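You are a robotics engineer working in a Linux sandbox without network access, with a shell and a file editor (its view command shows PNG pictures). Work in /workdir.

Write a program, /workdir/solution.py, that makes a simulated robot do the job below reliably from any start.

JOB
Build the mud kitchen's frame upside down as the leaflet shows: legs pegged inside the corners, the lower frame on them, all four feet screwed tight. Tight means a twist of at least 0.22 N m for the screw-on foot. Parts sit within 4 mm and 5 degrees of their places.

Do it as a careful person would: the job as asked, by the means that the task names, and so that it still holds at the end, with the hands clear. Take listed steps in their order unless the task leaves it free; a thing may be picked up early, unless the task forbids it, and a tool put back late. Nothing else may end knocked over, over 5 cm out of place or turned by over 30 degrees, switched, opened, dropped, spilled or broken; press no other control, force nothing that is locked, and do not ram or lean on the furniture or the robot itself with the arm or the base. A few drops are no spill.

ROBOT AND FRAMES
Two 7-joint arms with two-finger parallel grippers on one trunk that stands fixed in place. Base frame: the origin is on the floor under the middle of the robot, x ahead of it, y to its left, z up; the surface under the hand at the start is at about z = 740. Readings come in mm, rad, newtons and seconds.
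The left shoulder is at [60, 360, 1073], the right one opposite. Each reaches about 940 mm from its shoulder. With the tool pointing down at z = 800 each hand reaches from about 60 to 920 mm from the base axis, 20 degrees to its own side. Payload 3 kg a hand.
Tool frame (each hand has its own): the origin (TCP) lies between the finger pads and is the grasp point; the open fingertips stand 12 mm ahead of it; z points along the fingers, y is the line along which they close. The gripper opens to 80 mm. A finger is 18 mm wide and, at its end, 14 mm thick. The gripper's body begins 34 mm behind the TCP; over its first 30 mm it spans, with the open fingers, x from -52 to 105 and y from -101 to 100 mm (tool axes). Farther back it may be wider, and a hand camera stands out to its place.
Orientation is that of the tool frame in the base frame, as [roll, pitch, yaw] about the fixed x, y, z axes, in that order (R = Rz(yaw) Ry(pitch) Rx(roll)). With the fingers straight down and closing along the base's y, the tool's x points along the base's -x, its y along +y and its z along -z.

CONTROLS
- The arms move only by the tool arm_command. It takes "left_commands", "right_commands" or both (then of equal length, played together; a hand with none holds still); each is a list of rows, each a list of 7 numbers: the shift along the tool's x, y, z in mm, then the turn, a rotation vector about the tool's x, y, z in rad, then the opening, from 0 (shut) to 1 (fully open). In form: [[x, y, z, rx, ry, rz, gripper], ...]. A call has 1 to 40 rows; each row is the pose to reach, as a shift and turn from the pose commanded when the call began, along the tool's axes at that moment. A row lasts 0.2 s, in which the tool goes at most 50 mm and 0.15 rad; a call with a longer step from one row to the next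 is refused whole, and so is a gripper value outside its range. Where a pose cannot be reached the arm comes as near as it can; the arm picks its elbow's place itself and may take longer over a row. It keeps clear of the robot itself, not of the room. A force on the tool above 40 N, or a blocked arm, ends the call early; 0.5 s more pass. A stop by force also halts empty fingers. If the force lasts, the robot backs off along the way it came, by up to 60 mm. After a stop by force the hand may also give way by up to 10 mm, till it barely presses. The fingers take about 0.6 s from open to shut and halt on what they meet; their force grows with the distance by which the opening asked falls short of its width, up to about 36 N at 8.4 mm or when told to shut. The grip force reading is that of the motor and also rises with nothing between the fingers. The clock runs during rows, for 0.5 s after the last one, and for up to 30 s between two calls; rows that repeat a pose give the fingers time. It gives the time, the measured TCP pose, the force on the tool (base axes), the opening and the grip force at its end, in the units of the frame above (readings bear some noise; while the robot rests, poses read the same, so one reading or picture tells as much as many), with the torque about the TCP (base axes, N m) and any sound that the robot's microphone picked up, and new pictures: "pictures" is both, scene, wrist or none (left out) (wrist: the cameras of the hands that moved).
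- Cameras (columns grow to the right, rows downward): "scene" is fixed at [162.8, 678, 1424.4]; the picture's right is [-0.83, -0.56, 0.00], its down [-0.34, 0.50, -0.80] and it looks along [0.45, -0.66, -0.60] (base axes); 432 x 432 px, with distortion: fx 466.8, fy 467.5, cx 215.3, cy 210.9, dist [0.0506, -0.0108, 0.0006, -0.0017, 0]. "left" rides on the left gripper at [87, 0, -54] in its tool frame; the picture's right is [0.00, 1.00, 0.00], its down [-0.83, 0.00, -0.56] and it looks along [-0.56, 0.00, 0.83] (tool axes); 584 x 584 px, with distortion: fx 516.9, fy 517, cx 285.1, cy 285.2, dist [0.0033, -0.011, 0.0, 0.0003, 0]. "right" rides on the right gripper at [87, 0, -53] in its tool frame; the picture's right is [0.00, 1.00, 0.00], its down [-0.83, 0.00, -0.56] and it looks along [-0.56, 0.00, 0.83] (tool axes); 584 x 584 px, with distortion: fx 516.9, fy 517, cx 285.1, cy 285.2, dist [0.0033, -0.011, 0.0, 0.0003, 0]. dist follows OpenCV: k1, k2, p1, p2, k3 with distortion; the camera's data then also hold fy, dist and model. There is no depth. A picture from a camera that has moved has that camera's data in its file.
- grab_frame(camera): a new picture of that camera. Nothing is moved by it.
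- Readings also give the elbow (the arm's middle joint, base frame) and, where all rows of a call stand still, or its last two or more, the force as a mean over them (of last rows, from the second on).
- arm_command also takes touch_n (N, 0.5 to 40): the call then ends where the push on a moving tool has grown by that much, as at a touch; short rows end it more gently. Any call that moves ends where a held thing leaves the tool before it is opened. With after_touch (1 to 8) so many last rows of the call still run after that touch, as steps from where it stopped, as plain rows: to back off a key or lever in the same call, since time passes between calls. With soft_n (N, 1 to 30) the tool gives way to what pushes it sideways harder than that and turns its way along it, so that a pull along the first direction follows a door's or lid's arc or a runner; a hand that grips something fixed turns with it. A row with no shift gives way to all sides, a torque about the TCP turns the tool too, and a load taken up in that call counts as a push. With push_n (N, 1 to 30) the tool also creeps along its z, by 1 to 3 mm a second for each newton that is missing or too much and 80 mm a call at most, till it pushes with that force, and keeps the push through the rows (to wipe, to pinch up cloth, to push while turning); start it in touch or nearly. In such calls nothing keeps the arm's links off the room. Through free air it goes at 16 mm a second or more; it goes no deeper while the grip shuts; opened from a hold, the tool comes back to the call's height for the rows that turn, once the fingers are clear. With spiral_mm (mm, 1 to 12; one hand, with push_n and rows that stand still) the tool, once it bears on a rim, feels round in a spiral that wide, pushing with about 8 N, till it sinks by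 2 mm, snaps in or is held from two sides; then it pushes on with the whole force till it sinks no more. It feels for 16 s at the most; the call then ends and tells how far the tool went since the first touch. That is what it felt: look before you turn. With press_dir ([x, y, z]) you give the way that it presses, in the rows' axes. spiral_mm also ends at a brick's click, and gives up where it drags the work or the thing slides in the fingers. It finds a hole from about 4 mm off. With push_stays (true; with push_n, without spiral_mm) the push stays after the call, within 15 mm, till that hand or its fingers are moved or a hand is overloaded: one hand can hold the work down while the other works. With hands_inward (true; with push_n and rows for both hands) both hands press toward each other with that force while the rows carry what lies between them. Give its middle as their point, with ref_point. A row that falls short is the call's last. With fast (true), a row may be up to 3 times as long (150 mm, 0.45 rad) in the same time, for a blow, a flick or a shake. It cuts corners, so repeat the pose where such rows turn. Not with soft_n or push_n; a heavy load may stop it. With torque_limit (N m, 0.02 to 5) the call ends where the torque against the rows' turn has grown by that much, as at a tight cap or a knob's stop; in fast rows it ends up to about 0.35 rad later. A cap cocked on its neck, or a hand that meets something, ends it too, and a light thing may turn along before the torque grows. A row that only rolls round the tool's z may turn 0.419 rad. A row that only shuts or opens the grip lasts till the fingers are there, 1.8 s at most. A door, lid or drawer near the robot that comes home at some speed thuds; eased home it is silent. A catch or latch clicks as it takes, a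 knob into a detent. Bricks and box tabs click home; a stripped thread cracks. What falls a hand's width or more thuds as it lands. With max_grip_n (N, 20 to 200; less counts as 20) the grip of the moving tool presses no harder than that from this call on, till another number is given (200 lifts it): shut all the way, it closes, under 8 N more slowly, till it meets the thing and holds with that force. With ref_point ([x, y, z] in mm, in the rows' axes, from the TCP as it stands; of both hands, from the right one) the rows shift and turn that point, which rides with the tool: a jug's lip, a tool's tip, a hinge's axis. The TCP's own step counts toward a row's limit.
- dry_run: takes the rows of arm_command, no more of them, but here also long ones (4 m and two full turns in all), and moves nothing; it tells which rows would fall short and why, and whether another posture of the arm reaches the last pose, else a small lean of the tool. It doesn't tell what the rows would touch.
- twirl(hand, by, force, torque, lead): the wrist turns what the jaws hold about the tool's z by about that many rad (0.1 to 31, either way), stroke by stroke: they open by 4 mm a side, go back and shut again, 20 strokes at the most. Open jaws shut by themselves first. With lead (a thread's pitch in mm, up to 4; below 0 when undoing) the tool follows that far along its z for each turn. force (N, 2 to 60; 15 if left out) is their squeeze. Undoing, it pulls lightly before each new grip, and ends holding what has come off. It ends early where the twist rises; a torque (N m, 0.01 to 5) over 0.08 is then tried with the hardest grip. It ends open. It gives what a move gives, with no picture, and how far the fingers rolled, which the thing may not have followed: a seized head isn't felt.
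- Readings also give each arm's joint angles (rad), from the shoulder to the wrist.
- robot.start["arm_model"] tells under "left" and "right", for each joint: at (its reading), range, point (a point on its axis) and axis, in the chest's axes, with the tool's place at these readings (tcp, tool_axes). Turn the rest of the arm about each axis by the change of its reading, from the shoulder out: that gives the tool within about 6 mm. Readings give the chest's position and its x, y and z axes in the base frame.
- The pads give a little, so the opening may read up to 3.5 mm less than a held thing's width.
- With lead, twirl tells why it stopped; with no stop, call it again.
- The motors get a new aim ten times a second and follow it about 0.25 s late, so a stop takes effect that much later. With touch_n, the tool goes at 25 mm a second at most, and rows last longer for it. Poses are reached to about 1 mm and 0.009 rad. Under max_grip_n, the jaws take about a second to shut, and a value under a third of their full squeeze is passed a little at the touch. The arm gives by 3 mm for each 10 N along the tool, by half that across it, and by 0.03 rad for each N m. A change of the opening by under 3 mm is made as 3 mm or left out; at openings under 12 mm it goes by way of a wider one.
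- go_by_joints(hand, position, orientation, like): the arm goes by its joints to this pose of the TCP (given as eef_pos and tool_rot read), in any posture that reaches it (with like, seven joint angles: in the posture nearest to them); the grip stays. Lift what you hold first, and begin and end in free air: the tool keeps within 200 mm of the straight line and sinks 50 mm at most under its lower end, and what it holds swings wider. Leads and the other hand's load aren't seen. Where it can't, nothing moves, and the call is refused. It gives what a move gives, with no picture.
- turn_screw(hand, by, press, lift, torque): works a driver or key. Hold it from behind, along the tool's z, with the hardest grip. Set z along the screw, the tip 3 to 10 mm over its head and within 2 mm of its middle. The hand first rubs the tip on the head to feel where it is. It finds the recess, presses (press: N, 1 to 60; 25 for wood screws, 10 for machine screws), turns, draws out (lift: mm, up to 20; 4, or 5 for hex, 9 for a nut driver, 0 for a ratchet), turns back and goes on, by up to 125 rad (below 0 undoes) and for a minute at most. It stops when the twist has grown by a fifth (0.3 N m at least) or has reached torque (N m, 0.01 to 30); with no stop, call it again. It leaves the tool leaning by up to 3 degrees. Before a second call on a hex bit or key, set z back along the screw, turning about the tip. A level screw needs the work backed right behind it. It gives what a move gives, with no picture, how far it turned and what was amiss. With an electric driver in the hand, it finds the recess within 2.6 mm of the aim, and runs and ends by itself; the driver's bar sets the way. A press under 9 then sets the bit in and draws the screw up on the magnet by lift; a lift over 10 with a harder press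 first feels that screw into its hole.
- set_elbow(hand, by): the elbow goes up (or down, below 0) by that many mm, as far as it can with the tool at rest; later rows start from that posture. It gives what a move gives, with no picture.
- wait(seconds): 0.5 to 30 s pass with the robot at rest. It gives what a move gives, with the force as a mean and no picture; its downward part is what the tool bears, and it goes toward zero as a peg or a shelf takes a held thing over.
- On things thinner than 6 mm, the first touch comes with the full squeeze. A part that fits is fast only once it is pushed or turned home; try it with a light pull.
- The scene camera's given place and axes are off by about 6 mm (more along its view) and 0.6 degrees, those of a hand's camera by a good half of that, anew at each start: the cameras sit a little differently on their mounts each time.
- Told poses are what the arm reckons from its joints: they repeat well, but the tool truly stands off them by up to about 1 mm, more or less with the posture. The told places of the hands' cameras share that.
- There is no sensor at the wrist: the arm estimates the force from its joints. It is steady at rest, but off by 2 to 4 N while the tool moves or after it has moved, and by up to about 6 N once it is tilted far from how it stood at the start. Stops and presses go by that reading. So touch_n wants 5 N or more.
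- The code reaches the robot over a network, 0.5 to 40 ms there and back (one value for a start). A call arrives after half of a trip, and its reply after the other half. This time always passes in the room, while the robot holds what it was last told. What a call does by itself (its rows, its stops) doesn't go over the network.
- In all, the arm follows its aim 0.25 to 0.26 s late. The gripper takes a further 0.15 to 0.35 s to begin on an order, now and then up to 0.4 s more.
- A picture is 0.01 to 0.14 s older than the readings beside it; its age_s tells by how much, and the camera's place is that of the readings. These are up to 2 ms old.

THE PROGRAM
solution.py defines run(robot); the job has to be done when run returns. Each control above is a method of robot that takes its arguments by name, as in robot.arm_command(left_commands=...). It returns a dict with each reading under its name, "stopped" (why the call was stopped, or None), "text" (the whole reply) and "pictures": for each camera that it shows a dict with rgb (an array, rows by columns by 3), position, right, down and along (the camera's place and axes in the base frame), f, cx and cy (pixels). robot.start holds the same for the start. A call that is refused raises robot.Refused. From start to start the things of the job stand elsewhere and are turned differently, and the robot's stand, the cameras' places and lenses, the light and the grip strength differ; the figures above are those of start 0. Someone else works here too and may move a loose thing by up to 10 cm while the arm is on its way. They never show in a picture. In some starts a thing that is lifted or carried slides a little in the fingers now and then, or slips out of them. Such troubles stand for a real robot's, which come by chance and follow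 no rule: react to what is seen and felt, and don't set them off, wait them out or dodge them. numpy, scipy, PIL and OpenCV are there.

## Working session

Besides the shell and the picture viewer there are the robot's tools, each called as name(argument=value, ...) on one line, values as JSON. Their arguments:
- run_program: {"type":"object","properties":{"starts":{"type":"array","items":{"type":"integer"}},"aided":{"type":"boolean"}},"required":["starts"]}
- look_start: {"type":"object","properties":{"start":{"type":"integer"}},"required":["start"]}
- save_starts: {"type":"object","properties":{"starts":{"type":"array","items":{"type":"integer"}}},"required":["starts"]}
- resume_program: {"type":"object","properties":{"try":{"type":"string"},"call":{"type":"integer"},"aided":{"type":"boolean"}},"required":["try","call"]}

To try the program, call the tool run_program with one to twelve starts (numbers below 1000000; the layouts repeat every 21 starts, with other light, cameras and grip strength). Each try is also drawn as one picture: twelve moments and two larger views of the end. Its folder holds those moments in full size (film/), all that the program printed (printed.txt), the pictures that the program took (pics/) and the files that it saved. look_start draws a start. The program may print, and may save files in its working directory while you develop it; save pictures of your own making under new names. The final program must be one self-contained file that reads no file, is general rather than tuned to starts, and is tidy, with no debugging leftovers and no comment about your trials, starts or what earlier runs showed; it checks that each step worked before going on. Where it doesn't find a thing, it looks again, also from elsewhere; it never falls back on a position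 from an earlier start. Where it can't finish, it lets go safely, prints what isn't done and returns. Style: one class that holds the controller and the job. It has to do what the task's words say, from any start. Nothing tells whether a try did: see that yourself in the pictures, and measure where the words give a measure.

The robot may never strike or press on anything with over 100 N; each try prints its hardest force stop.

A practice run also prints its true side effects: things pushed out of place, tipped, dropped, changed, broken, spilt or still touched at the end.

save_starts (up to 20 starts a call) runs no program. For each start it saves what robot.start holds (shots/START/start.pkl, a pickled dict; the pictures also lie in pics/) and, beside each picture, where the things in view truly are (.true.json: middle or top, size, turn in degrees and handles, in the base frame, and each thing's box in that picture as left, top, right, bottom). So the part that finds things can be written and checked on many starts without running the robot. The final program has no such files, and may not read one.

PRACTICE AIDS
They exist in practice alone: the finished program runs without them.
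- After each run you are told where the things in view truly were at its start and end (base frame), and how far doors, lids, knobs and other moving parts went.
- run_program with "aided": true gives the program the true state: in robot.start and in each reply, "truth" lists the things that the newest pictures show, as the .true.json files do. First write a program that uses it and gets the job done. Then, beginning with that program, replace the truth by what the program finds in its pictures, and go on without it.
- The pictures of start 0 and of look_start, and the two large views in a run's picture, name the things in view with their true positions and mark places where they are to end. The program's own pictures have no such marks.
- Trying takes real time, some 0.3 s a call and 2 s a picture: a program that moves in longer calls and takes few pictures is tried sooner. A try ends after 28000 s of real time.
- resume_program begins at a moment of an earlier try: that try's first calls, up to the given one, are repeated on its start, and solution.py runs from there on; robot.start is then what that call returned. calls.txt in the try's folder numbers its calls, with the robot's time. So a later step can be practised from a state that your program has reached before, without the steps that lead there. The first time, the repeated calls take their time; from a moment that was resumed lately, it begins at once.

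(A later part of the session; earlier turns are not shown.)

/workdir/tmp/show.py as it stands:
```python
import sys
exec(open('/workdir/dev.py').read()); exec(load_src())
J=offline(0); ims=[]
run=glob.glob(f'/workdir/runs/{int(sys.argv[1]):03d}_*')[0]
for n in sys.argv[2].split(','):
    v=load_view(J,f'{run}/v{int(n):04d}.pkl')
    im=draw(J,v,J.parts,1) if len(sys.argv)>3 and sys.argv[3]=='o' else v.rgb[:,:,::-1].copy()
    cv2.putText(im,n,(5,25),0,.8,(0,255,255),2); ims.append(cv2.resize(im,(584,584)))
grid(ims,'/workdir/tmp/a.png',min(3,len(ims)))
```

```bash
cd /workdir; cat src/60_job.py src/70_run.py; cat devtail.py sab.py mk.sh
```

```text
    # ---------------------------------------------------------------- fitting the parts

    def see_frame(self, view):
        """Measures the frame's place anew."""
        seated = [seat.part for seat in self.seats if seat.part]
        held = [part for part in self.held.values() if part]
        before = self.frame.p, self.frame.R
        for reaches, play in ((8, 5, 3, 2), 3), ((24, 16, 10, 6, 3, 2), 10):
            self.frame.p, self.frame.R = before
            self.fit([self.frame], [view], [[play, play, 0.1, 0.0005, 0.0005, play / 300]], reaches,
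                     seated + held + self.loose('leg'))
            self.settle()
            if self.frame.quality > 0.6:
                return
        if self.frame.quality < 0.45:
            raise Setback("the frame isn't where it was")

    def turn_at(self, hand, seat, rises=(0, 60)):
        """Of the turns in which the held part fills its seat, the one that suits the arm best; in the frame's axes."""
        def comfort(R):
            poses = [self.tool_for(hand, *pose_in(self.frame, seat.p + rise * Z, R)) for rise in rises]
            postures = [self.posture(hand, *pose) for pose in poses]
            return min(min(posture.slack, 30) - abs(posture.twist) for posture in postures)
        return max(seat.R @ seat.alike, key=comfort)

    def fit_leg(self, hand, seat):
        """Leans the leg, feels its low corner into a corner of the socket, and stands it up on the way down."""
        leg, R = self.held[hand], self.turn_at(hand, seat)

        def leaning(corner, lean, inset, height):
            tilt = turn(np.cross(Z, corner) * lean * DEG)
            low = seat.p * (1, 1, 0) + corner * (15.5 - inset) + (FRAME_TOP + height) * Z
            return pose_in(self.frame, low - tilt @ corner * 15, tilt @ R)

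        def comfort(corner):
            p, facing = self.tool_for(hand, *leaning(corner, 12, 4.5, 22))
            return min(self.posture(hand, p, facing).slack, 60) + min(self.room(hand, p[None], facing[None])[0], 15)

        for corner in sorted((np.array([x, y, 0]) for x in (1, -1) for y in (1, -1)), key=comfort, reverse=True)[:3]:
            self.see_frame(self.bring(hand, *leaning(corner, 12, 4.5, 22)))
            self.carry(hand, [leaning(corner, 12, 4.5, 4)], 20)
            steps = (12, 4.5, -3.3), (12, -5, -3.3), (12, -5, -7), (8, -4, -9), (4, -3, -12), (0, -1, -18)
            self.carry(hand, [leaning(corner, *step) for step in steps], 4, touch_n=12)
            for _ in range(3):
                self.carry(hand, [leaning(corner, 0, 0.5, -59)], 5, touch_n=8)
                if leg.p[2] < TABLE + FRAME_FLOOR + 4:
                    self.let_go(hand, 70)
                    return
                if leg.p[2] > TABLE + FRAME_TOP - 8:
                    break
            self.shift(hand, (TABLE + FRAME_TOP + 22 - leg.p[2]) * Z, step=10)
        raise Setback("the leg doesn't go into its socket")

    def fit_peg(self, hand, seat):
        """Feels the peg's tip into its hole, slides it most of the way in and lets go."""
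        peg, inward = self.held[hand], seat.R[:, 0]

        def out_by(gap, up=0.0, side=0.0):
            return pose_in(self.frame, seat.p - gap * inward + (0, side, up), seat.R)

        def gap():
            return (out_by(0)[0] - peg.p) @ self.frame.R @ inward

        for offset in PEG_PROBES:
            self.see_frame(self.bring(hand, *out_by(PEG_SHAFT + 16, up=70)))
            self.carry(hand, [out_by(PEG_SHAFT + 16, *offset)], 30)
            self.carry(hand, [out_by(PEG_SHAFT + 5, *offset)], 10)
            self.carry(hand, [out_by(PEG_SHAFT - 10, *offset)], 3, touch_n=6)
            self.see_frame(self.check_load(hand))
            if peg.R[:, 0] @ self.frame.R @ inward < np.cos(7 * DEG):
                raise Setback('the peg has turned in the fingers')
            if gap() < PEG_SHAFT - 5:
                break
            self.carry(hand, [out_by(PEG_SHAFT + 16, *offset)], 10)
        else:
            raise Setback("the peg doesn't find its hole")
        for _ in range(3):
            if not self.carry(hand, [out_by(13)], 4, touch_n=6):
                break
        self.set_jaws(hand, GRASPS['peg'].opening)
        self.held[hand] = None
        self.shift(hand, self.frame.R @ inward * -42, step=20)

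    def push_peg(self, hand, seat):
        """Pushes the peg home with the shut fingers."""
        inward, R = self.frame.R @ seat.R[:, 0], self.frame.R @ seat.R @ aim(0, 20 * DEG)
        home = pose_in(self.frame, seat.p + 8 * Z, seat.R)[0] - (PEG_HEAD + 13) * inward
        self.opening[hand] = 0
        self.go(hand, home - 45 * inward, R)
        self.move(hand, home - 18 * inward, R, step=6)
        self.move(hand, home + 3 * inward, R, step=3, touch_n=15)
        self.shift(hand, -30 * inward, step=15)

    def fit_rail(self, hand, seat):
        """Sets the rail, sloping a little, first on the stud under the camera and then on the far one."""
        rail, half = self.held[hand], RAIL_HALF[seat.kind] - 15
        middle, level = pose_in(self.frame, seat.p, self.turn_at(hand, seat))
        end = np.sign(rail.in_hand[1][0, 0])
        near, far = (np.array([side * end * half, 0, -9 * (seat.kind == 'long rail')]) for side in (1, -1))
        sloping = level @ turn(Y * end * 10 / (2 * half))

        def set_on(hole, point):
            return point - sloping @ hole, sloping

        def engages(hole, tip):
            self.carry(hand, [set_on(hole, tip + 4 * Z)], 10)
            miss = (tip - rail.p - rail.R @ hole) * (1, 1, 0)
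            if np.linalg.norm(miss) > 0.6:
                self.shift(hand, miss)
            self.shift(hand, (tip - rail.p - rail.R @ hole - 7 * Z) * Z, step=3, touch_n=6)
            self.check_load(hand)
            return (rail.p + rail.R @ hole - tip)[2] < -3.5

        tip = middle + level @ (end * half, 0, FRAME_FLOOR + LEG_TIP - RAIL_LEVEL)
        for probe in PROBES[[0, 0, 1, 2, 3, 4]]:
            tip = self.stud_tip(self.bring(hand, *set_on(near, tip + level @ (end * 22, 30, 22))), tip)
            self.carry(hand, [set_on(near, tip + 12 * Z)], 20)
            if engages(near, tip + level @ probe):
                break
            self.shift(hand, 25 * Z, step=10)
        else:
            raise Setback(f"the {rail.kind} doesn't find the first stud")
        if not any(engages(far, tip + level @ (probe - 2 * end * half * X)) for probe in PROBES):
            raise Setback(f"the {rail.kind} doesn't find the second stud")
        self.carry(hand, [(rail.p - 4 * Z, level)], 4, touch_n=7)
        height = self.tool(hand)[0][2] + middle[2] - rail.p[2] - 1
        if not any(self.rub_down(hand, seat, height, reach) for reach in (1.8, 3.5, 5.5)):
            raise Setback(f"the {rail.kind} doesn't go all the way down")
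        self.let_go(hand)

    def rub_down(self, hand, seat, height, reach):
        """Presses a rail down, working its shoulders past the other rails' edges. Tells whether the tool got that low."""
        start = self.tool(hand)[0]
        along, outward = self.frame.R @ seat.R[:, 0], self.frame.R @ unit(seat.p * (1, 1, 0))
        for side in (0, 1, -1, 0) if seat.kind == 'short rail' else (0, 0):
            place = (start + reach * side * along + abs(side) * outward)[:2]
            self.move(hand, np.r_[place, max(height, self.tool(hand)[0][2] - 2)], step=2)
            self.move(hand, np.r_[place, height], step=3, touch_n=7)
        return self.tool(hand)[0][2] < height + 3

    def fit_foot(self, hand, seat):
        """Turns the foot onto its stud till a light pull shows that the thread has it, and runs it most of the way down."""
        foot = self.held[hand]
        tip = pose_in(self.frame, seat.p * (1, 1, 0) + (FRAME_FLOOR + LEG_TIP) * Z, seat.R)[0]
        facing = self.upright(hand, tip + 15 * Z, self.twist_range(hand)[0] + 0.8)[1]
        R = turn(Z * heading(facing @ foot.in_hand[1][:, 0]))

        def catches(point):
            self.carry(hand, [(point + 12 * Z, turn(Z * heading(foot.R[:, 0])))], 25)
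            self.wind_back(hand)
            wound = turn(Z * heading(foot.R[:, 0]))
            self.carry(hand, [(point + 3 * Z, wound)], 10)
            unloaded = self.force(hand)
            self.carry(hand, [(point - 7 * Z, wound)], 2, touch_n=5)
            self.shift(hand, -1.2 * Z)
            self.roll(hand, STROKE, THREAD_PITCH)
            self.shift(hand, 9 * Z, step=3)
            if (unloaded - self.force(hand))[2] > 5.5:
                self.shift(hand, -7.5 * Z, step=3)
                return True
            self.wind_back(hand)
            return False

        for probes in PROBES[:1], PROBES[:5], PROBES:
            tip = self.stud_tip(self.bring(hand, tip + 22 * Z - 45 * facing[:, 0], R), tip)
            if any(catches(tip + facing @ probe) for probe in probes):
                break
            self.shift(hand, 20 * Z, step=10)
        else:
            raise Setback("the foot doesn't catch on its stud")
        self.held[hand], seat.part = None, foot
        for _ in range(5):
            self.set_jaws(hand, 45)
            self.wind_back(hand)
            self.grip_foot(hand, 20)
            self.roll(hand, STROKE, THREAD_PITCH)
        self.set_jaws(hand, 45)

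    def grip_foot(self, hand, force):
        self.set_jaws(hand, 0, max_grip_n=force)
        if abs(self.width(hand) - GRASPS['foot'].width) > 4:
            raise Setback("the foot isn't on its stud")

    def twist(self, hand):
        """Turns the tool a short step in the tightening direction, and returns the twist that it then bears."""
        self.roll(hand, 0.04)
        return self.now[hand + '_ft_torque'][2]

    def snug(self, hand):
        """Turns the foot with the hardest grip, and returns the highest twist that it bore for some steps on end."""
        self.set_jaws(hand, 50)
        self.wind_back(hand)
        idle = np.mean([self.twist(hand) for _ in range(5)])
        self.grip_foot(hand, 200)
        readings, borne = [self.twist(hand) for _ in range(3)], 0.0
        while len(readings) < 18 and borne < FOOT_TWIST + 0.12:
            readings.append(self.twist(hand))
            borne = max(borne, np.mean(readings[-4:]) - idle)
        self.set_jaws(hand, 50)
        return borne

    def tighten(self, hand, seat):
        """Turns the foot on till it is measured to bear the twist asked for, and lifts the hand off."""
        p = pose_in(self.frame, seat.p + 16 * Z, seat.R)[0]
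        if np.linalg.norm(self.tool(hand)[0] - p) > 20:
            p = p + self.inspect(hand, seat) * (1, 1, 0)
            self.opening[hand] = 50
            self.go(hand, *self.upright(hand, p + 40 * Z, 0))
            self.move(hand, p, step=8, touch_n=10)
        for _ in range(3):
            self.wind_back(hand)
            self.grip_foot(hand, 200)
            self.take(self.robot.twirl(hand=hand, by=12.0, lead=THREAD_PITCH, force=20, torque=FOOT_TWIST))
            if tight := self.snug(hand) > FOOT_TWIST:
                break
        self.shift(hand, 50 * Z, step=25)
        if not tight:
            raise Setback("the foot doesn't get tight")

    def inspect(self, hand, seat):
        """Looks at a fitted part, and returns how far it is off its place."""
        p, R = pose_in(self.frame, seat.p, seat.R)
        self.opening[hand] = 80
        target = p + (120 if seat.kind == 'leg' else 0) * Z
        view = self.look_at(hand, target, 280, (-30, -20) if seat.kind == 'peg' else (0, -15, 10))
        self.see_frame(view)
        p, R = pose_in(self.frame, seat.p, seat.R)
        tries = [Record(kind=seat.kind, p=p - out * R[:, 0], R=R) for out in ((0, 6, 13, 25) if seat.kind == 'peg' else (0,))]
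        for tried in tries:
            self.fit([tried], [view], [[3, 3, 3, 0.02, 0.02, 0.02]], (8, 5, 3, 2),
                     [part for part in self.parts if part is not seat.part])
        best = max(tries, key=lambda tried: tried.quality)
        if best.quality < LEAST_QUALITY[seat.kind]:
            raise Setback(f"the {seat.kind} isn't in its place")
        return best.p - p

    def finish(self, seat):
        """Brings a part that sits in its seat all the way home, and checks that it is."""
        seat.tries += 1
        if seat.kind == 'peg':
            self.push_peg(seat.hand, seat)
        if seat.kind == 'foot':
            self.tighten(seat.hand, seat)
        offset = self.inspect(seat.hand, seat)
        seat.done = seat.kind != 'peg' or offset @ self.frame.R @ seat.R[:, 0] > -2.2

    # ---------------------------------------------------------------- the job

    def fit_next(self, kind):
        pairs = self.pairings(kind, self.frame)
        if not pairs:
            raise Setback(f'a {kind} is missing')
        ready = [pair for pair in pairs if pair.way]
        if not ready:
            plans = (self.parking(pair.part, pair.hands) for pair in pairs)
            plan = next(filter(None, plans), None)
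            if not plan:
                raise Setback(f'no {kind} can be taken')
            self.relocate(plan)
            return
        pair = max(ready, key=lambda pair: pair.part.p[0] if kind == 'leg' else pair.way.ease)
        hand, seat = pair.way.hand, pair.seat
        if 'rail' in kind:
            middle = pose_in(self.frame, seat.p, seat.R)[0]
            self.see_frame(self.look_at(hand, middle, 300, (-10, -25, 5)))
        self.pick(pair.part, pair.way)
        seat.hand, seat.tries = hand, 0
        {'leg': self.fit_leg, 'peg': self.fit_peg, 'foot': self.fit_foot}.get(kind, self.fit_rail)(hand, seat)
        seat.part = pair.part
        self.settle()

    def next_step(self):
        """Does what comes next. Tells whether there was anything left to do."""
        unfinished = [seat for seat in self.seats if seat.part and not seat.done and seat.tries < MOST_TRIES]
        kinds = [kind for kind in ORDER if self.open_seats(kind)]
        if unfinished:
            self.finish(unfinished[0])
        elif not kinds:
            return False
        elif plan := kinds[0] == 'leg' and self.next_clearing():
            self.relocate(plan)
        elif self.work_pose is not self.frame:
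            raise Setback("the frame's way can't be cleared")
        else:
            self.fit_next(kinds[0])
        return True

    def build(self):
        """Works step by step. It looks the table over at first, after each setback and at the end."""
        unsure = True
        for _ in range(MOST_STEPS):
            try:
                if unsure:
                    self.free_hands()
                    self.survey()
                self.attempt = None
                worked = self.next_step()
                if unsure and not worked:
                    break
                unsure = not worked
            except (Setback, self.robot.Refused) as setback:
                print(f'setback: {setback}')
                self.failures.append(self.attempt)
                unsure = True
                if len(self.failures) > MOST_SETBACKS:
                    break
        self.withdraw()

    def withdraw(self):
        """Lets go of all, takes the hands away and tells what isn't done."""
        for _ in range(2):
            with contextlib.suppress(Setback, self.robot.Refused):
                self.free_hands()
                for hand in HANDS:
                    self.go_home(hand)
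        left = [f"{count} of {COUNT[kind]} for '{kind}'" for kind in ORDER
                if (count := sum(seat.kind == kind and not seat.done for seat in self.seats))]
        print('not done: ' + ', '.join(left) if left else 'done')

import pickle, time, copy, types, traceback, sys
np.set_printoptions(precision=2,suppress=True,linewidth=170)
exec(open('/workdir/pk.py').read())
LOG=open('log.txt','w',buffering=1)
def log(*a): print(*a,file=LOG)
class Spy:
    def __init__(s,robot):
        s.r=robot; s.start=robot.start; s.n=0; s.Refused=robot.Refused; s.truth={}; s.last=robot.start
    def __getattr__(s,name):
        f=getattr(s.r,name)
        def call(**k):
            r=f(**k); s.n+=1; s.last=r
            for t in r.get('truth') or []: s.truth[t['name']]=t
            if name not in('grab_frame','dry_run'):
                h=k.get('hand') or ('left' if 'left_commands' in k else 'right')
                opts={a:b for a,b in k.items() if not a.endswith('commands') and a!='hand'}
                where='<'.join([x.name for x in traceback.extract_stack()[:-1] if x.name not in('follow','move','shift','travel','<module>')][::-1][:2])
                log(f" #{s.n} {r['clock']:.0f}s {where} {h[0]} n{len(k.get(h+'_commands',[]))} p{r[h+'_eef_pos']} F{r[h+'_contact_force']} w{r[h+'_grip_width']} q{np.round(r[h+'_joint angles'],1)}",opts or '',r.get('fingers rolled',''),('STOP '+r['stopped'].replace('the force on the tool','F').replace('stopped in ','')[:110]) if r['stopped'] else '', ('SOUND '+str([(a,b) for a,b in r.items() if 'sound' in a or 'hear' in a])) if any('sound' in a or 'hear' in a for a in r) else '')
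            return r
        return call
class Dev(Builder):
    def __init__(s,robot,state=None):
        if state:
            vars(s).update(pload(state)); s.robot=Spy(robot); s.now=robot.start; s.robot.n=s.calls
        else: super().__init__(Spy(robot))
    def look(s,hand):
        v=super().look(hand)
        rec=dict(vars(v)); rec['image']=None; rec['rgb']=cv2.imencode('.jpg',v.rgb,[cv2.IMWRITE_JPEG_QUALITY,97,cv2.IMWRITE_JPEG_SAMPLING_FACTOR,0x111111])[1]; rec['truth']=s.robot.last.get('truth')
        pdump((rec,[dict(vars(p)) for p in s.parts],s.mount),f'v{s.robot.n:04d}.pkl')
        log(f' #{s.robot.n} look {hand[0]}','<'.join([x.name for x in traceback.extract_stack()[:-1]][::-1][:3]))
        return v
    def fit(s,parts,views,*a,**k):
        before=[(p.p.copy(),p.R.copy()) for p in parts]
        super().fit(parts,views,*a,**k)
        if len(views)==1 and len(parts)==1:
            p=parts[0]; log(f'    fit {p.kind} {p.p} d{p.p-before[0][0]} r{turn_of(p.R@before[0][1].T)/DEG} q{p.quality:.2f} n{p.support}')
    def state(s):
        s.calls=s.robot.n; pdump({k:v for k,v in vars(s).items() if k not in('robot','now')},f's{s.robot.n:04d}.pkl'); log('STATE',s.robot.n)
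    def next_step(s):
        s.state()
        try: return super().next_step()
        except Exception as e:
            log('SETBACK',s.robot.n,e,'>'.join(f.name for f in traceback.extract_tb(e.__traceback__)[2:])); s.state(); raise
    def stud_tip(s,v,e):
        t=super().stud_tip(v,e); log('    stud',t,t-e); return t
    def rehearse(s,g):
        c=super().rehearse(g); log('REHEARSE',g.p,c); return c
    def pick(s,part,way):
        log('PICK',part.kind,way.hand,part.p,'tilt %.0f'%np.degrees(np.arccos(np.clip(-(part.R@way.R)[2,2],-1,1))),'ease %.0f'%way.ease); super().pick(part,way)
    def put_down(s,hand,spot):
        log('PUT',spot.p); super().put_down(hand,spot)
    def inspect(s,hand,seat):
        o=super().inspect(hand,seat); log('INSPECT',seat.kind,seat.p,o@s.frame.R@seat.R); return o
    def twist(s,hand):
        t=super().twist(hand); log('   T %.2f'%t); return t
    def snug(s,hand):
        t=super().snug(hand); log('TWIST %.2f'%t); return t
    def rub_down(s,hand,seat,height,reach):
        r=super().rub_down(hand,seat,height,reach); log('RUB %.1f %.1f'%(height,s.tool(hand)[0][2])); return r
    def survey(s):
        try: super().survey()
        except Exception as e:
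            log('SETBACK',s.robot.n,e,'>'.join(f.name for f in traceback.extract_tb(e.__traceback__)[1:])); raise
        for p in s.loose(): log('   LOOSE',p.kind,p.p,'up',p.R[2],'q%.2f'%p.quality)
def run(robot):
    j=Dev(robot,STATE); t0=time.time()
    try:
        if STATE and STEPS:
            for _ in range(STEPS):
                if not j.next_step(): break
        else: j.build()
    except Exception as e:
        print('FAIL',repr(e)[:200],'call',j.robot.n,'>'.join(f.name for f in traceback.extract_tb(e.__traceback__)[1:])); log(traceback.format_exc())
    j.state()
    print('seated',sum(s.part is not None for s in j.seats),'clock %.0f real %.0f'%(j.now['clock'],time.time()-t0))

class Sab(Dev):
    def drop(s,kind,rng,hard):
        parts=[p for p in s.loose(kind) if p.R[2,2]>.9]; rng.shuffle(parts)
        for part in parts:
            ways=s.grasps(part,s.obstacles([part]),not(hard and kind=='foot'))
            if hard and kind=='foot': ways=[w for w in ways if w.R[2,2]>-.9] or ways
            if ways: break
        else: return
        way=ways[0]; h=way.hand; s.pick(part,way)
        for k in range(200):
            p,R=s.tool(h)
            p=p+np.r_[rng.normal(0,50,2)*(k>-1),rng.uniform(20,150)]
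            if hard:
                R=R@turn({'leg':Y*rng.uniform(-.4,.4),'peg':Y*rng.uniform(-.6,.6),'foot':Y*rng.choice([-1,1])*rng.uniform(1.1,2.2)}.get(kind,X*rng.choice([-1,1])*rng.uniform(.9,1.5)))
            if s.posture(h,p,R).slack>15 and s.room(h,p[None],R[None])[0]>12 and s.route(h,(p,R)) is not None: break
        s.travel(h,p,R); log('DROP',kind,part.p,part.R[2])
        s.set_jaws(h,80); s.held[h]=None; s.parts.remove(part)
        s.shift(h,-60*s.tool(h)[1][:,2]); s.free_hands()
    def sabotage(s):
        rng=np.random.default_rng(int(abs(s.now['left_eef_pos'][0]*1000+s.now['right_eef_pos'][1]*10)))
        s.survey()
        for kind in 'peg','foot',rng.choice(['long rail','short rail']),'leg':
            try: s.drop(str(kind),rng,rng.random()<.75)
            except Setback as e: log('SETBACK',e); s.free_hands()
        s.state()
        try: s.survey()
        except Setback as e: pass
        s.state()
def run(robot):
    j=Sab(robot); j.sabotage()
    pickle.dump(j.robot.truth,open('truth.pkl','wb'))
# usage: mk.sh [statefile [steps]]
cd /workdir; (cat src/*.py devtail.py; if [ -n "$1" ]; then echo "STATE='$(realpath $1)'; STEPS=${2:-60}"; else echo "STATE=None"; fi) > solution.py; python3 -m py_compile solution.py
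```

```bash
cd /workdir; cat stats.py; cat sub.py; cat dev.py; cat kin.py; cat show.py; ls runs | tail -60
```

```text
import sys,glob,re
for d in sorted(glob.glob(f'/workdir/runs/{sys.argv[1]}_start*')):
    out=[];cur=None
    for l in open(d+'/log.txt'):
        if l.startswith('PICK'):
            k=l[5:].split(' left')[0].split(' right')[0]; cur=[k[0].upper() if 'rail' in k else k[:2] if k[0]=='f' else k[0],0,'']; out.append(cur)
        elif cur and l.startswith('PUT'): cur[2]+='>'
        elif l.startswith('SETBACK'): out.append(['!'+l.split()[1],0,''])
        elif cur and re.search(r"look . (check_load<fit_peg|check_load<bring<fit_leg|check_load<engages)|carry<catches .*touch_n",l): cur[1]+=1
    print(d.split('_')[-1],' '.join(f"{a}{n or ''}{c}" for a,n,c in out))
def sub(f,a,b,n=1):
    f='/workdir/'+(f if '/' in f or f.startswith(('dev','kin','sab')) else 'src/'+f)
    s=open(f).read(); assert s.count(a)>=1,(f,a); open(f,'w').write(s.replace(a,b,n))
def cut(f,a,b,new):
    f='/workdir/'+(f if '/' in f or f.startswith(('dev','kin','sab')) else 'src/'+f)
    s=open(f).read(); i=s.index(a); j=s.index(b,i) if b else len(s); open(f,'w').write(s[:i]+new+s[j:])
import glob,pickle,json,numpy as np,cv2,sys,time
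np.set_printoptions(precision=2,suppress=True,linewidth=160)
def draw(J,view,parts,scale=2,others=None,reach=2):
    im=cv2.resize(view.rgb[:,:,::-1],None,fx=scale,fy=scale,interpolation=cv2.INTER_CUBIC)
    for part in parts:
        m=J.match_edges(view,part,reach,others)
        if not len(m.points): continue
        w,e=J.edge_errors(m); px=J.project(view,w)[0]
        for q,ee,ww in zip(px,e,m.weight):
            c=(255,0,0) if ww<.1 else (0,255,0) if abs(ee)<.6 else (0,255,255) if abs(ee)<1.2 else (0,0,255)
            q=((q+.5)*scale-.5)*16
            cv2.circle(im,(int(q[0]),int(q[1])),int(14*max(1,scale*.6)),c,-1,cv2.LINE_AA,4)
    return im
def grid(ims,out,cols=3):
    ims=list(ims)
    while len(ims)%cols: ims.append(np.zeros_like(ims[0]))
    cv2.imwrite(out,np.vstack([np.hstack(ims[i:i+cols]) for i in range(0,len(ims),cols)]))
def load_src(): 
    return ''.join(open(f).read() for f in sorted(glob.glob('/workdir/src/*.py')))
def offline(start=0):
    return Builder(Record(start=pickle.load(open(f'/workdir/shots/{start}/start.pkl','rb'))))
def load_view(j,path):
    rec,parts,mount=pload(path)
    v=Record(**rec); v.rgb=cv2.imdecode(v.rgb,1); v.image=cv2.GaussianBlur(v.rgb,(0,0),.6); v.labels=None
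    j.parts=[Record(**p) for p in parts]; j.mount=mount
    return v

def survey_dir(s): return [d for d in sorted(glob.glob(f'/workdir/runs/0[12][019]_start{s}')) if int(d.split('/')[-1][:3]) in (19,20,21)][0]
def survey(s):
    j=offline(s); d=survey_dir(s)
    views=[load_view(j,f) for f in sorted(glob.glob(d+'/v*.pkl'))]
    j.parts=[]; j.mount={h:np.zeros(6) for h in HANDS}
    return j,views,pickle.load(open(d+'/truth.pkl','rb'))[0]
def found(s):
    j=offline(s); j.parts,j.mount,j.table_top,off,j.table_tint=pload(f'/workdir/tmp/found{s}.pkl'); j.unseen=NOTHING; return j
def plan_map(j,extra=(),k=.28,title=''):
    im=np.full((int(900*k),int(1600*k),3),40,np.uint8)
    def poly(P,c,fill=True):
        q=cv2.convexHull(np.c_[(750-P[:,1])*k,(1230-P[:,0])*k].round().astype(np.int32))
        cv2.fillConvexPoly(im,q,c) if fill else cv2.polylines(im,[q],True,c,1)
    poly(j.table_top.corners,(70,110,70))
    col={'frame':(90,150,200),'leg':(0,255,255),'peg':(0,0,255),'foot':(0,0,0),'leaflet':(220,220,220)}
    for p in j.parts:
        for so in (SHAPES[p.kind].solids if p.kind=='peg' else [SHAPES[p.kind].bounds]): poly(so.corners@p.R.T+p.p,col.get(p.kind,(160,210,240)))
    for p in extra: poly(SHAPES[p.kind].bounds.corners@p.R.T+p.p,(255,0,255),False)
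    cv2.putText(im,title,(3,18),0,.55,(255,255,255),1)
    return im
exec(open('/workdir/pk.py').read())
# planner-only dry simulation: moves succeed, pictures are skipped
exec(open('/workdir/dev.py').read()); exec(load_src())
import re,traceback
class Kin(Builder):
    log=''
    def follow(s,hand,places,turns,**o):
        s.rowsn+=len(places); sl=s.posture(hand,places,turns).slack.min()
        if sl<-3: s.log+=f' [slack {sl:.0f} {s.doing} {places[s.posture(hand,places,turns).slack.argmin()].round()} {s.posture(hand,places[-1],turns[-1]).twist:.1f} '+[x.name for x in traceback.extract_stack() if x.name in('push_peg','bring','hover','look_at','fit_peg','pick','put_down')][-1]+']'
        n=dict(s.now); n[hand+'_eef_pos']=places[-1]; n[hand+'_tool_rot']=Rotation.from_matrix(turns[-1]).as_euler('xyz'); n['stopped']=None
        n[hand+'_grip_width']=s.opening[hand] or (GRASPS[s.attempt[0].kind].width if s.attempt else 0); s.take(n)
        if o.get('touch_n') in (5,6) and s.doing=='foot': return 'touch'
    def go(s,hand,p,R):
        s.goal=(hand,p,R); super().go(hand,p,R)
    def rehearse(s,g):
        c=super().rehearse(g); s.log+=f'{c},'; return c
    def look(s,h): s.looks+=1
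    def recheck(s,*a): pass
    def see_frame(s,*a): pass
    def fit(s,parts,*a,**k):
        for p in parts: p.quality=1
    def roll(s,*a,**k): pass
    def stud_tip(s,v,e): return e
    def tighten(s,hand,seat): s.shift(hand,50*Z)
    def force(s,hand):
        s.k=-getattr(s,'k',-1); return Z*10*s.k
    def grip_foot(s,*a): pass
    def wind_back(s,*a): pass
    def pick(s,part,way):
        s.doing=part.kind; s.log+=f' {way.hand[0].upper()}{part.kind[:3]}'; s.src=part.p; tilt=np.degrees(np.arccos(np.clip(-(part.R@way.R)[2,2],-1,1)))
        if tilt>1 and part.kind!='peg': s.log+='/%.0f'%tilt
        super().pick(part,way)
    def put_down(s,h,spot): s.log+='(%.0f,%.0f>%.0f,%.0f)'%(*s.src[:2]/10,*spot.p[:2]/10); super().put_down(h,spot)
for st in map(int,sys.argv[1:] if __name__=="__main__" else []):
    j=found(st); j.__class__=Kin; j.frame=j.of_kind('frame')[0]; t0=time.time(); j.rowsn=j.looks=0; j.doing=''
    try:
        for h in sorted(HANDS,key=lambda h:-abs(j.tool(h)[0][1]))*2: j.go_home(h)
        j.choose_work_pose()
        for k in range(70):
            if not j.next_step(): break
    except Setback as e:
        j.log+=f' !!! {e} '+'>'.join(f.name for f in traceback.extract_tb(e.__traceback__)[2:])
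        j.robot=None; j.now={k:v for k,v in j.now.items() if k!='pictures'}; pdump(vars(j),f'/workdir/tmp/kin{st}.pkl')
    j.log=re.sub(r'( [LR](peg|lon|sho)){8}',' ..',j.log)
    print(st,j.log,f'| {j.rowsn*.2:.0f}s {j.looks}pics cpu{time.time()-t0:.0f}',flush=True)
# show.py RUNDIR n1,n2 [o|f] [x0,y0,x1,y1]   o: overlay, f: overlay only
import sys
exec(open('/workdir/dev.py').read()); exec(load_src())
J=offline(0); ims=[]
run=glob.glob(f'/workdir/runs/0{sys.argv[1]}*')[0]
for n in sys.argv[2].split(','):
    f=min(glob.glob(run+'/v*.pkl'),key=lambda f:abs(int(f[-8:-4])-int(n)))
    v=load_view(J,f)
    im=draw(J,v,J.parts,2) if len(sys.argv)>3 and sys.argv[3]=='o' else cv2.resize(v.rgb[:,:,::-1],None,fx=2,fy=2,interpolation=cv2.INTER_CUBIC)
    if len(sys.argv)>4:
        x0,y0,x1,y1=[2*int(x) for x in sys.argv[4].split(',')]; im=im[y0:y1,x0:x1]
    im=cv2.resize(im,(520,int(520*im.shape[0]/im.shape[1])),interpolation=cv2.INTER_AREA)
    cv2.putText(im,f[-8:-4],(5,25),0,.8,(0,255,255),2); ims.append(im)
grid(ims,'/workdir/tmp/a.png',min(3,len(ims)))
018_start7
019_start0
019_start1
019_start3
020_start10
020_start11
020_start2
020_start4
020_start5
020_start6
020_start7
020_start8
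020_start9
021_start12
021_start13
021_start14
021_start15
021_start16
021_start17
021_start18
021_start19
022_start0
022_start11
022_start5
023_start1
023_start2
023_start3
023_start4
023_start6
023_start7
023_start8
023_start9
024_start7
025_start7
026_start7
027_start7
028_start21
028_start26
028_start31
028_start32
028_start33
028_start34
028_start35
028_start36
028_start37
028_start38
028_start39
028_start40
029_start42
029_start43
029_start44
029_start45
029_start46
029_start47
029_start48
029_start49
029_start50
029_start51
029_start52
029_start53
```

```bash
cd /workdir; grep -H -B1 -A0 "SETBACK" runs/02[3-8]_*/log.txt | cut -c1-260 | head -120
```

```text
runs/023_start1/log.txt-    fit short rail [841.74 171.83 781.02] d[-0.02  0.58  0.12] r[-0.   -0.07  0.28] q0.00 n31
runs/023_start1/log.txt:SETBACK 196 the short rail sits badly in the fingers relocate>pick>pick>check_load
--
runs/023_start1/log.txt-    fit short rail [842.83 172.44 781.11] d[-0.02  0.49  0.05] r[-0.   -0.03  0.12] q0.00 n31
runs/023_start1/log.txt:SETBACK 247 the short rail sits badly in the fingers relocate>pick>pick>check_load
--
runs/023_start1/log.txt-    fit short rail [842.16 172.54 781.15] d[-0.01  0.49  0.1 ] r[-0.    0.02  0.01] q0.00 n31
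runs/023_start1/log.txt:SETBACK 298 the short rail sits badly in the fingers relocate>pick>pick>check_load
--
runs/023_start1/log.txt-    fit short rail [841.91 172.62 780.42] d[-0.03 -0.09  0.31] r[ 0.    0.   -0.08] q0.00 n31
runs/023_start1/log.txt:SETBACK 349 the short rail sits badly in the fingers relocate>pick>pick>check_load
--
runs/023_start1/log.txt-    fit short rail [842.52 172.85 780.99] d[-0.03 -0.19  0.05] r[-0.   -0.14 -0.11] q0.00 n32
runs/023_start1/log.txt:SETBACK 400 the short rail sits badly in the fingers relocate>pick>pick>check_load
--
runs/023_start1/log.txt-    fit short rail [842.85 172.12 780.55] d[-0.02 -0.32 -0.04] r[ 0.    0.01 -0.05] q0.00 n32
runs/023_start1/log.txt:SETBACK 451 the short rail sits badly in the fingers relocate>pick>pick>check_load
--
runs/023_start1/log.txt-    fit short rail [841.36 172.1  779.69] d[-0.04  0.73 -0.37] r[-0.01  0.01  0.22] q0.00 n31
runs/023_start1/log.txt:SETBACK 502 the short rail sits badly in the fingers relocate>pick>pick>check_load
--
runs/023_start2/log.txt- #285 402s carry<fit_peg r n2 p[522.6, -178.4, 782.7] F[0.0, -1.2, -0.5] w20.8   
runs/023_start2/log.txt:SETBACK 285 the peg doesn't find its hole fit_next>fit_peg
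--
runs/023_start2/log.txt-    fit long rail [672.25 522.78 748.83] d[ 0.55 -0.45  0.04] r[-0.   -0.   -0.08] q0.87 n195
runs/023_start2/log.txt:SETBACK 440 the long rail isn't where it was fit_next>pick>pick>recheck
--
runs/023_start2/log.txt- #487 687s go<bring l n17 p[758.5, 531.4, 920.9] F[-0.9, -0.6, -0.9] w0.0  STOP row 4 (left hand): the held thing left the tool; the commanded pose is now the measured one 
runs/023_start2/log.txt:SETBACK 487 the long rail isn't between the fingers as it should be fit_next>fit_rail>bring>go>check_grip
--
runs/023_start2/log.txt-STATE 589
runs/023_start2/log.txt:SETBACK 589 a long rail is missing fit_next
--
runs/023_start2/log.txt-STATE 687
runs/023_start2/log.txt:SETBACK 687 a long rail is missing fit_next
--
runs/023_start2/log.txt-STATE 785
runs/023_start2/log.txt:SETBACK 785 a long rail is missing fit_next
--
runs/023_start2/log.txt-STATE 849
runs/023_start2/log.txt:SETBACK 849 no long rail can be taken fit_next
--
runs/023_start3/log.txt-    fit peg [513.64 205.07 779.41] d[-0.9   2.15 -1.74] r[11.62  2.93 -0.05] q0.98 n55
runs/023_start3/log.txt:SETBACK 260 the left hand didn't get through fit_next>fit_peg>bring>go
--
runs/023_start3/log.txt-    fit frame [576.01 -69.58 739.82] d[-1.41  5.83  0.  ] r[ 0.    0.   -2.67] q0.38 n28
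runs/023_start3/log.txt:SETBACK 363 the frame isn't where it was fit_next>inspect>inspect>see_frame
--
runs/023_start3/log.txt-STATE 867
runs/023_start3/log.txt:SETBACK 867 a foot is missing fit_next
--
runs/023_start3/log.txt-STATE 965
runs/023_start3/log.txt:SETBACK 965 a foot is missing fit_next
--
runs/023_start3/log.txt-STATE 1063
runs/023_start3/log.txt:SETBACK 1063 a foot is missing fit_next
--
runs/023_start3/log.txt-STATE 1161
runs/023_start3/log.txt:SETBACK 1161 a foot is missing fit_next
--
runs/023_start3/log.txt-STATE 1259
runs/023_start3/log.txt:SETBACK 1259 a foot is missing fit_next
--
runs/023_start4/log.txt-    fit short rail [698.25 170.96 780.24] d[ 0.55 -0.85 -0.19] r[ 0.07 -0.05 -0.12] q0.00 n34
runs/023_start4/log.txt:SETBACK 58 the short rail sits badly in the fingers relocate>pick>pick>check_load
--
runs/023_start4/log.txt-    fit short rail [697.83 170.54 780.24] d[ 0.12 -0.17 -0.1 ] r[ 0.06 -0.08 -0.34] q0.00 n34
runs/023_start4/log.txt:SETBACK 109 the short rail sits badly in the fingers relocate>pick>pick>check_load
--
runs/023_start4/log.txt- #650 978s fit_foot<fit_next r n3 p[735.0, -78.8, 992.7] F[-0.2, 0.3, -1.2] w32.4   
runs/023_start4/log.txt:SETBACK 650 the foot doesn't catch on its stud fit_next>fit_foot
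--
runs/023_start4/log.txt- #795 1150s fit_foot<fit_next r n3 p[736.2, -80.1, 992.5] F[0.5, -0.6, 0.0] w32.4   
runs/023_start4/log.txt:SETBACK 795 the foot doesn't catch on its stud fit_next>fit_foot
--
runs/023_start4/log.txt- #1074 1722s fit_foot<fit_next l n3 p[620.9, 236.7, 991.8] F[-0.8, 1.6, -1.1] w32.8   
runs/023_start4/log.txt:SETBACK 1074 the foot doesn't catch on its stud fit_next>fit_foot
--
runs/023_start6/log.txt- #86 145s pick<pick l n3 p[655.3, 37.8, 824.5] F[0.4, 0.2, 0.0] w0.0  STOP row 3 (left hand): the held thing left the tool; the commanded pose is now the measured one 
runs/023_start6/log.txt:SETBACK 86 the frame isn't between the fingers as it should be relocate>pick>pick>check_load>check_grip
--
runs/023_start6/log.txt- #327 519s look_at<fit_next r n8 p[678.4, 42.5, 1105.1] F[-1.8, 2.3, -0.6] w79.6   
runs/023_start6/log.txt:SETBACK 327 the right hand didn't get a view fit_next>look_at
--
runs/023_start7/log.txt- #524 900s fit_foot<fit_next l n3 p[729.9, 141.3, 987.9] F[-0.3, 0.3, -1.5] w32.4   
runs/023_start7/log.txt:SETBACK 524 the foot doesn't catch on its stud fit_next>fit_foot
--
runs/023_start7/log.txt- #669 1072s fit_foot<fit_next r n3 p[463.4, -88.8, 989.6] F[-0.5, 0.5, -0.3] w32.7   
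runs/023_start7/log.txt:SETBACK 669 the foot doesn't catch on its stud fit_next>fit_foot
--
runs/023_start8/log.txt- #213 352s set_jaws<pick r n1 p[573.1, -264.6, 757.5] F[1.0, 1.0, 2.2] w0.0 {'max_grip_n': 200}  
runs/023_start8/log.txt:SETBACK 213 the peg isn't between the fingers as it should be fit_next>pick>pick>check_grip
--
runs/023_start8/log.txt- #609 934s fit_foot<fit_next r n3 p[654.7, -159.3, 997.0] F[-1.1, 1.7, 2.3] w32.3   
runs/023_start8/log.txt:SETBACK 609 the foot doesn't catch on its stud fit_next>fit_foot
--
runs/023_start8/log.txt- #863 1437s fit_foot<fit_next l n3 p[708.5, 140.2, 986.2] F[-2.8, 0.0, 0.3] w32.0   
runs/023_start8/log.txt:SETBACK 863 the foot doesn't catch on its stud fit_next>fit_foot
--
runs/023_start8/log.txt- #974 1562s fit_foot<fit_next l n3 p[709.0, 142.8, 987.1] F[-0.4, -1.5, -0.7] w33.0   
runs/023_start8/log.txt:SETBACK 974 the foot doesn't catch on its stud fit_next>fit_foot
--
runs/023_start8/log.txt- #1119 1727s fit_foot<fit_next l n3 p[715.5, 133.3, 995.2] F[-1.2, -0.6, 0.5] w32.5   
runs/023_start8/log.txt:SETBACK 1119 the foot doesn't catch on its stud fit_next>fit_foot
--
runs/023_start8/log.txt- #1264 1898s fit_foot<fit_next l n3 p[713.3, 129.2, 991.8] F[-2.5, -0.5, 1.7] w32.3   
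runs/023_start8/log.txt:SETBACK 1264 the foot doesn't catch on its stud fit_next>fit_foot
--
runs/023_start8/log.txt- #1409 2072s fit_foot<fit_next l n3 p[714.4, 129.2, 987.9] F[-2.2, -1.0, 0.8] w32.5   
runs/023_start8/log.txt:SETBACK 1409 the foot doesn't catch on its stud fit_next>fit_foot
--
runs/023_start9/log.txt- #104 182s pick<pick l n3 p[624.9, 247.7, 938.9] F[0.5, 0.8, -1.9] w6.8  STOP row 3 (left hand): the held thing left the tool; the commanded pose is now the measured one 
runs/023_start9/log.txt:SETBACK 104 the leg isn't between the fingers as it should be relocate>pick>pick>check_load>check_grip
--
runs/023_start9/log.txt- #732 1296s fit_foot<fit_next l n3 p[485.0, 141.2, 991.9] F[0.6, 1.0, -1.2] w33.1   
runs/023_start9/log.txt:SETBACK 732 the foot doesn't catch on its stud fit_next>fit_foot
--
runs/028_start21/log.txt- #298 448s pick<pick l n2 p[726.4, 276.9, 770.6] F[0.0, -1.4, -0.9] w41.6 {'touch_n': 12}  STOP row 2 (left hand): F changed by as much as was asked; the commanded pose now lies on the row's line, as far al 
runs/028_start21/log.txt:SETBACK 298 the fingers met something on the way to the long rail fit_next>pick>pick
--
```

```bash
cd /workdir; grep -H -E "left the tool|SETBACK" runs/028_*/log.txt | cut -c1-230 | grep -v "no leg can\|no long rail can" | sed 's/runs.028_//; s/log.txt://; s/the commanded pose.*//' ; echo; grep -H "left the tool" runs/0{1[0-8],2[2-7]}_*/log.txt | cut -c1-150; ls runs/028_start36 | grep -v "^[vs][0-9]"; cat runs/028_start36/printed.txt | head -30
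```

```text
start21/SETBACK 298 the fingers met something on the way to the long rail fit_next>pick>pick
start26/SETBACK 86 the foot isn't between the fingers as it should be relocate>pick>pick>check_grip
start26/ #399 595s go<bring r n14 p[534.5, -183.2, 1011.4] F[-2.5, -1.0, 2.1] w0.0   STOP row 11 (right hand): the held thing left the tool; 
start26/SETBACK 399 the short rail isn't between the fingers as it should be fit_next>fit_rail>bring>go>check_grip
start26/ #609 968s pick<pick l n3 p[766.6, 347.8, 788.1] F[-0.2, -0.1, 0.8] w0.0   STOP row 3 (left hand): the held thing left the tool; 
start26/SETBACK 609 the foot isn't between the fingers as it should be fit_next>pick>pick>check_load>check_grip
start32/SETBACK 204 the peg isn't between the fingers as it should be fit_next>pick>pick>check_grip
start32/SETBACK 727 the foot doesn't catch on its stud fit_next>fit_foot
start32/SETBACK 827 the left hand didn't get through fit_next>fit_foot>bring>go
start32/SETBACK 1006 the foot doesn't catch on its stud fit_next>fit_foot
start32/SETBACK 1185 the foot doesn't catch on its stud fit_next>fit_foot
start33/ #456 697s pick<pick r n3 p[822.9, -409.0, 789.7] F[-1.6, -0.8, 2.1] w22.7   STOP row 3 (right hand): the held thing left the tool; 
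start33/SETBACK 456 the foot isn't between the fingers as it should be fit_next>pick>pick>check_load>check_grip
start34/SETBACK 40 the peg isn't between the fingers as it should be relocate>pick>pick>check_grip
start34/SETBACK 522 the short rail doesn't go all the way down fit_next>fit_rail
start34/ #524 735s free_hands<build l n12 p[680.3, 383.5, 932.1] F[-0.1, 0.4, 1.2] w0.0   STOP row 9 (left hand): the held thing left the tool; 
start36/SETBACK 103 a foot isn't where it was fit_next>pick>pick>recheck
start36/ #161 276s pick<pick l n3 p[554.3, 333.3, 940.0] F[-0.2, 1.0, 0.0] w0.0   STOP row 3 (left hand): the held thing left the tool; 
start36/SETBACK 161 the leg isn't between the fingers as it should be fit_next>pick>pick>check_load>check_grip
start37/ #247 389s go<bring l n19 p[463.9, 329.4, 920.7] F[0.8, 0.8, -2.4] w0.0   STOP row 4 (left hand): the held thing left the tool; 
start37/SETBACK 247 the long rail isn't between the fingers as it should be fit_next>fit_rail>bring>go>check_grip
start38/SETBACK 221 the peg isn't between the fingers as it should be fit_next>pick>pick>check_grip
start38/ #344 517s go<bring l n18 p[736.7, 415.8, 943.5] F[-1.0, -1.0, -0.1] w0.0   STOP row 4 (left hand): the held thing left the tool; 
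start38/SETBACK 344 the long rail isn't between the fingers as it should be fit_next>fit_rail>bring>go>check_grip
start38/SETBACK 586 the foot doesn't get tight finish>tighten
start39/SETBACK 396 the foot isn't between the fingers as it should be fit_next>pick>pick>check_grip
start40/SETBACK 378 the short rail doesn't go all the way down fit_next>fit_rail

runs/023_start2/log.txt: #487 687s go<bring l n17 p[758.5, 531.4, 920.9] F[-0.9, -0.6, -0.9] w0.0  STOP row 4 (left hand): the held thing left the too
runs/023_start6/log.txt: #86 145s pick<pick l n3 p[655.3, 37.8, 824.5] F[0.4, 0.2, 0.0] w0.0  STOP row 3 (left hand): the held thing left the tool; th
runs/023_start9/log.txt: #104 182s pick<pick l n3 p[624.9, 247.7, 938.9] F[0.5, 0.8, -1.9] w6.8  STOP row 3 (left hand): the held thing left the tool;
calls.txt
film
film.png
log.txt
pics
printed.txt
solution.py
setback: a foot isn't where it was
setback: the leg isn't between the fingers as it should be
setback: no leg can be taken
setback: no leg can be taken
setback: no leg can be taken
setback: no leg can be taken
setback: no leg can be taken
setback: no leg can be taken
setback: no leg can be taken
setback: no leg can be taken
setback: no leg can be taken
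setback: no leg can be taken
setback: no leg can be taken
setback: no leg can be taken
setback: no leg can be taken
not done: 1 of 4 for 'leg', 4 of 4 for 'peg', 2 of 2 for 'long rail', 2 of 2 for 'short rail', 4 of 4 for 'foot'
seated 3 clock 900 real 1001grep: runs/01[0-8]_*/log.txt: No such file or directory
```

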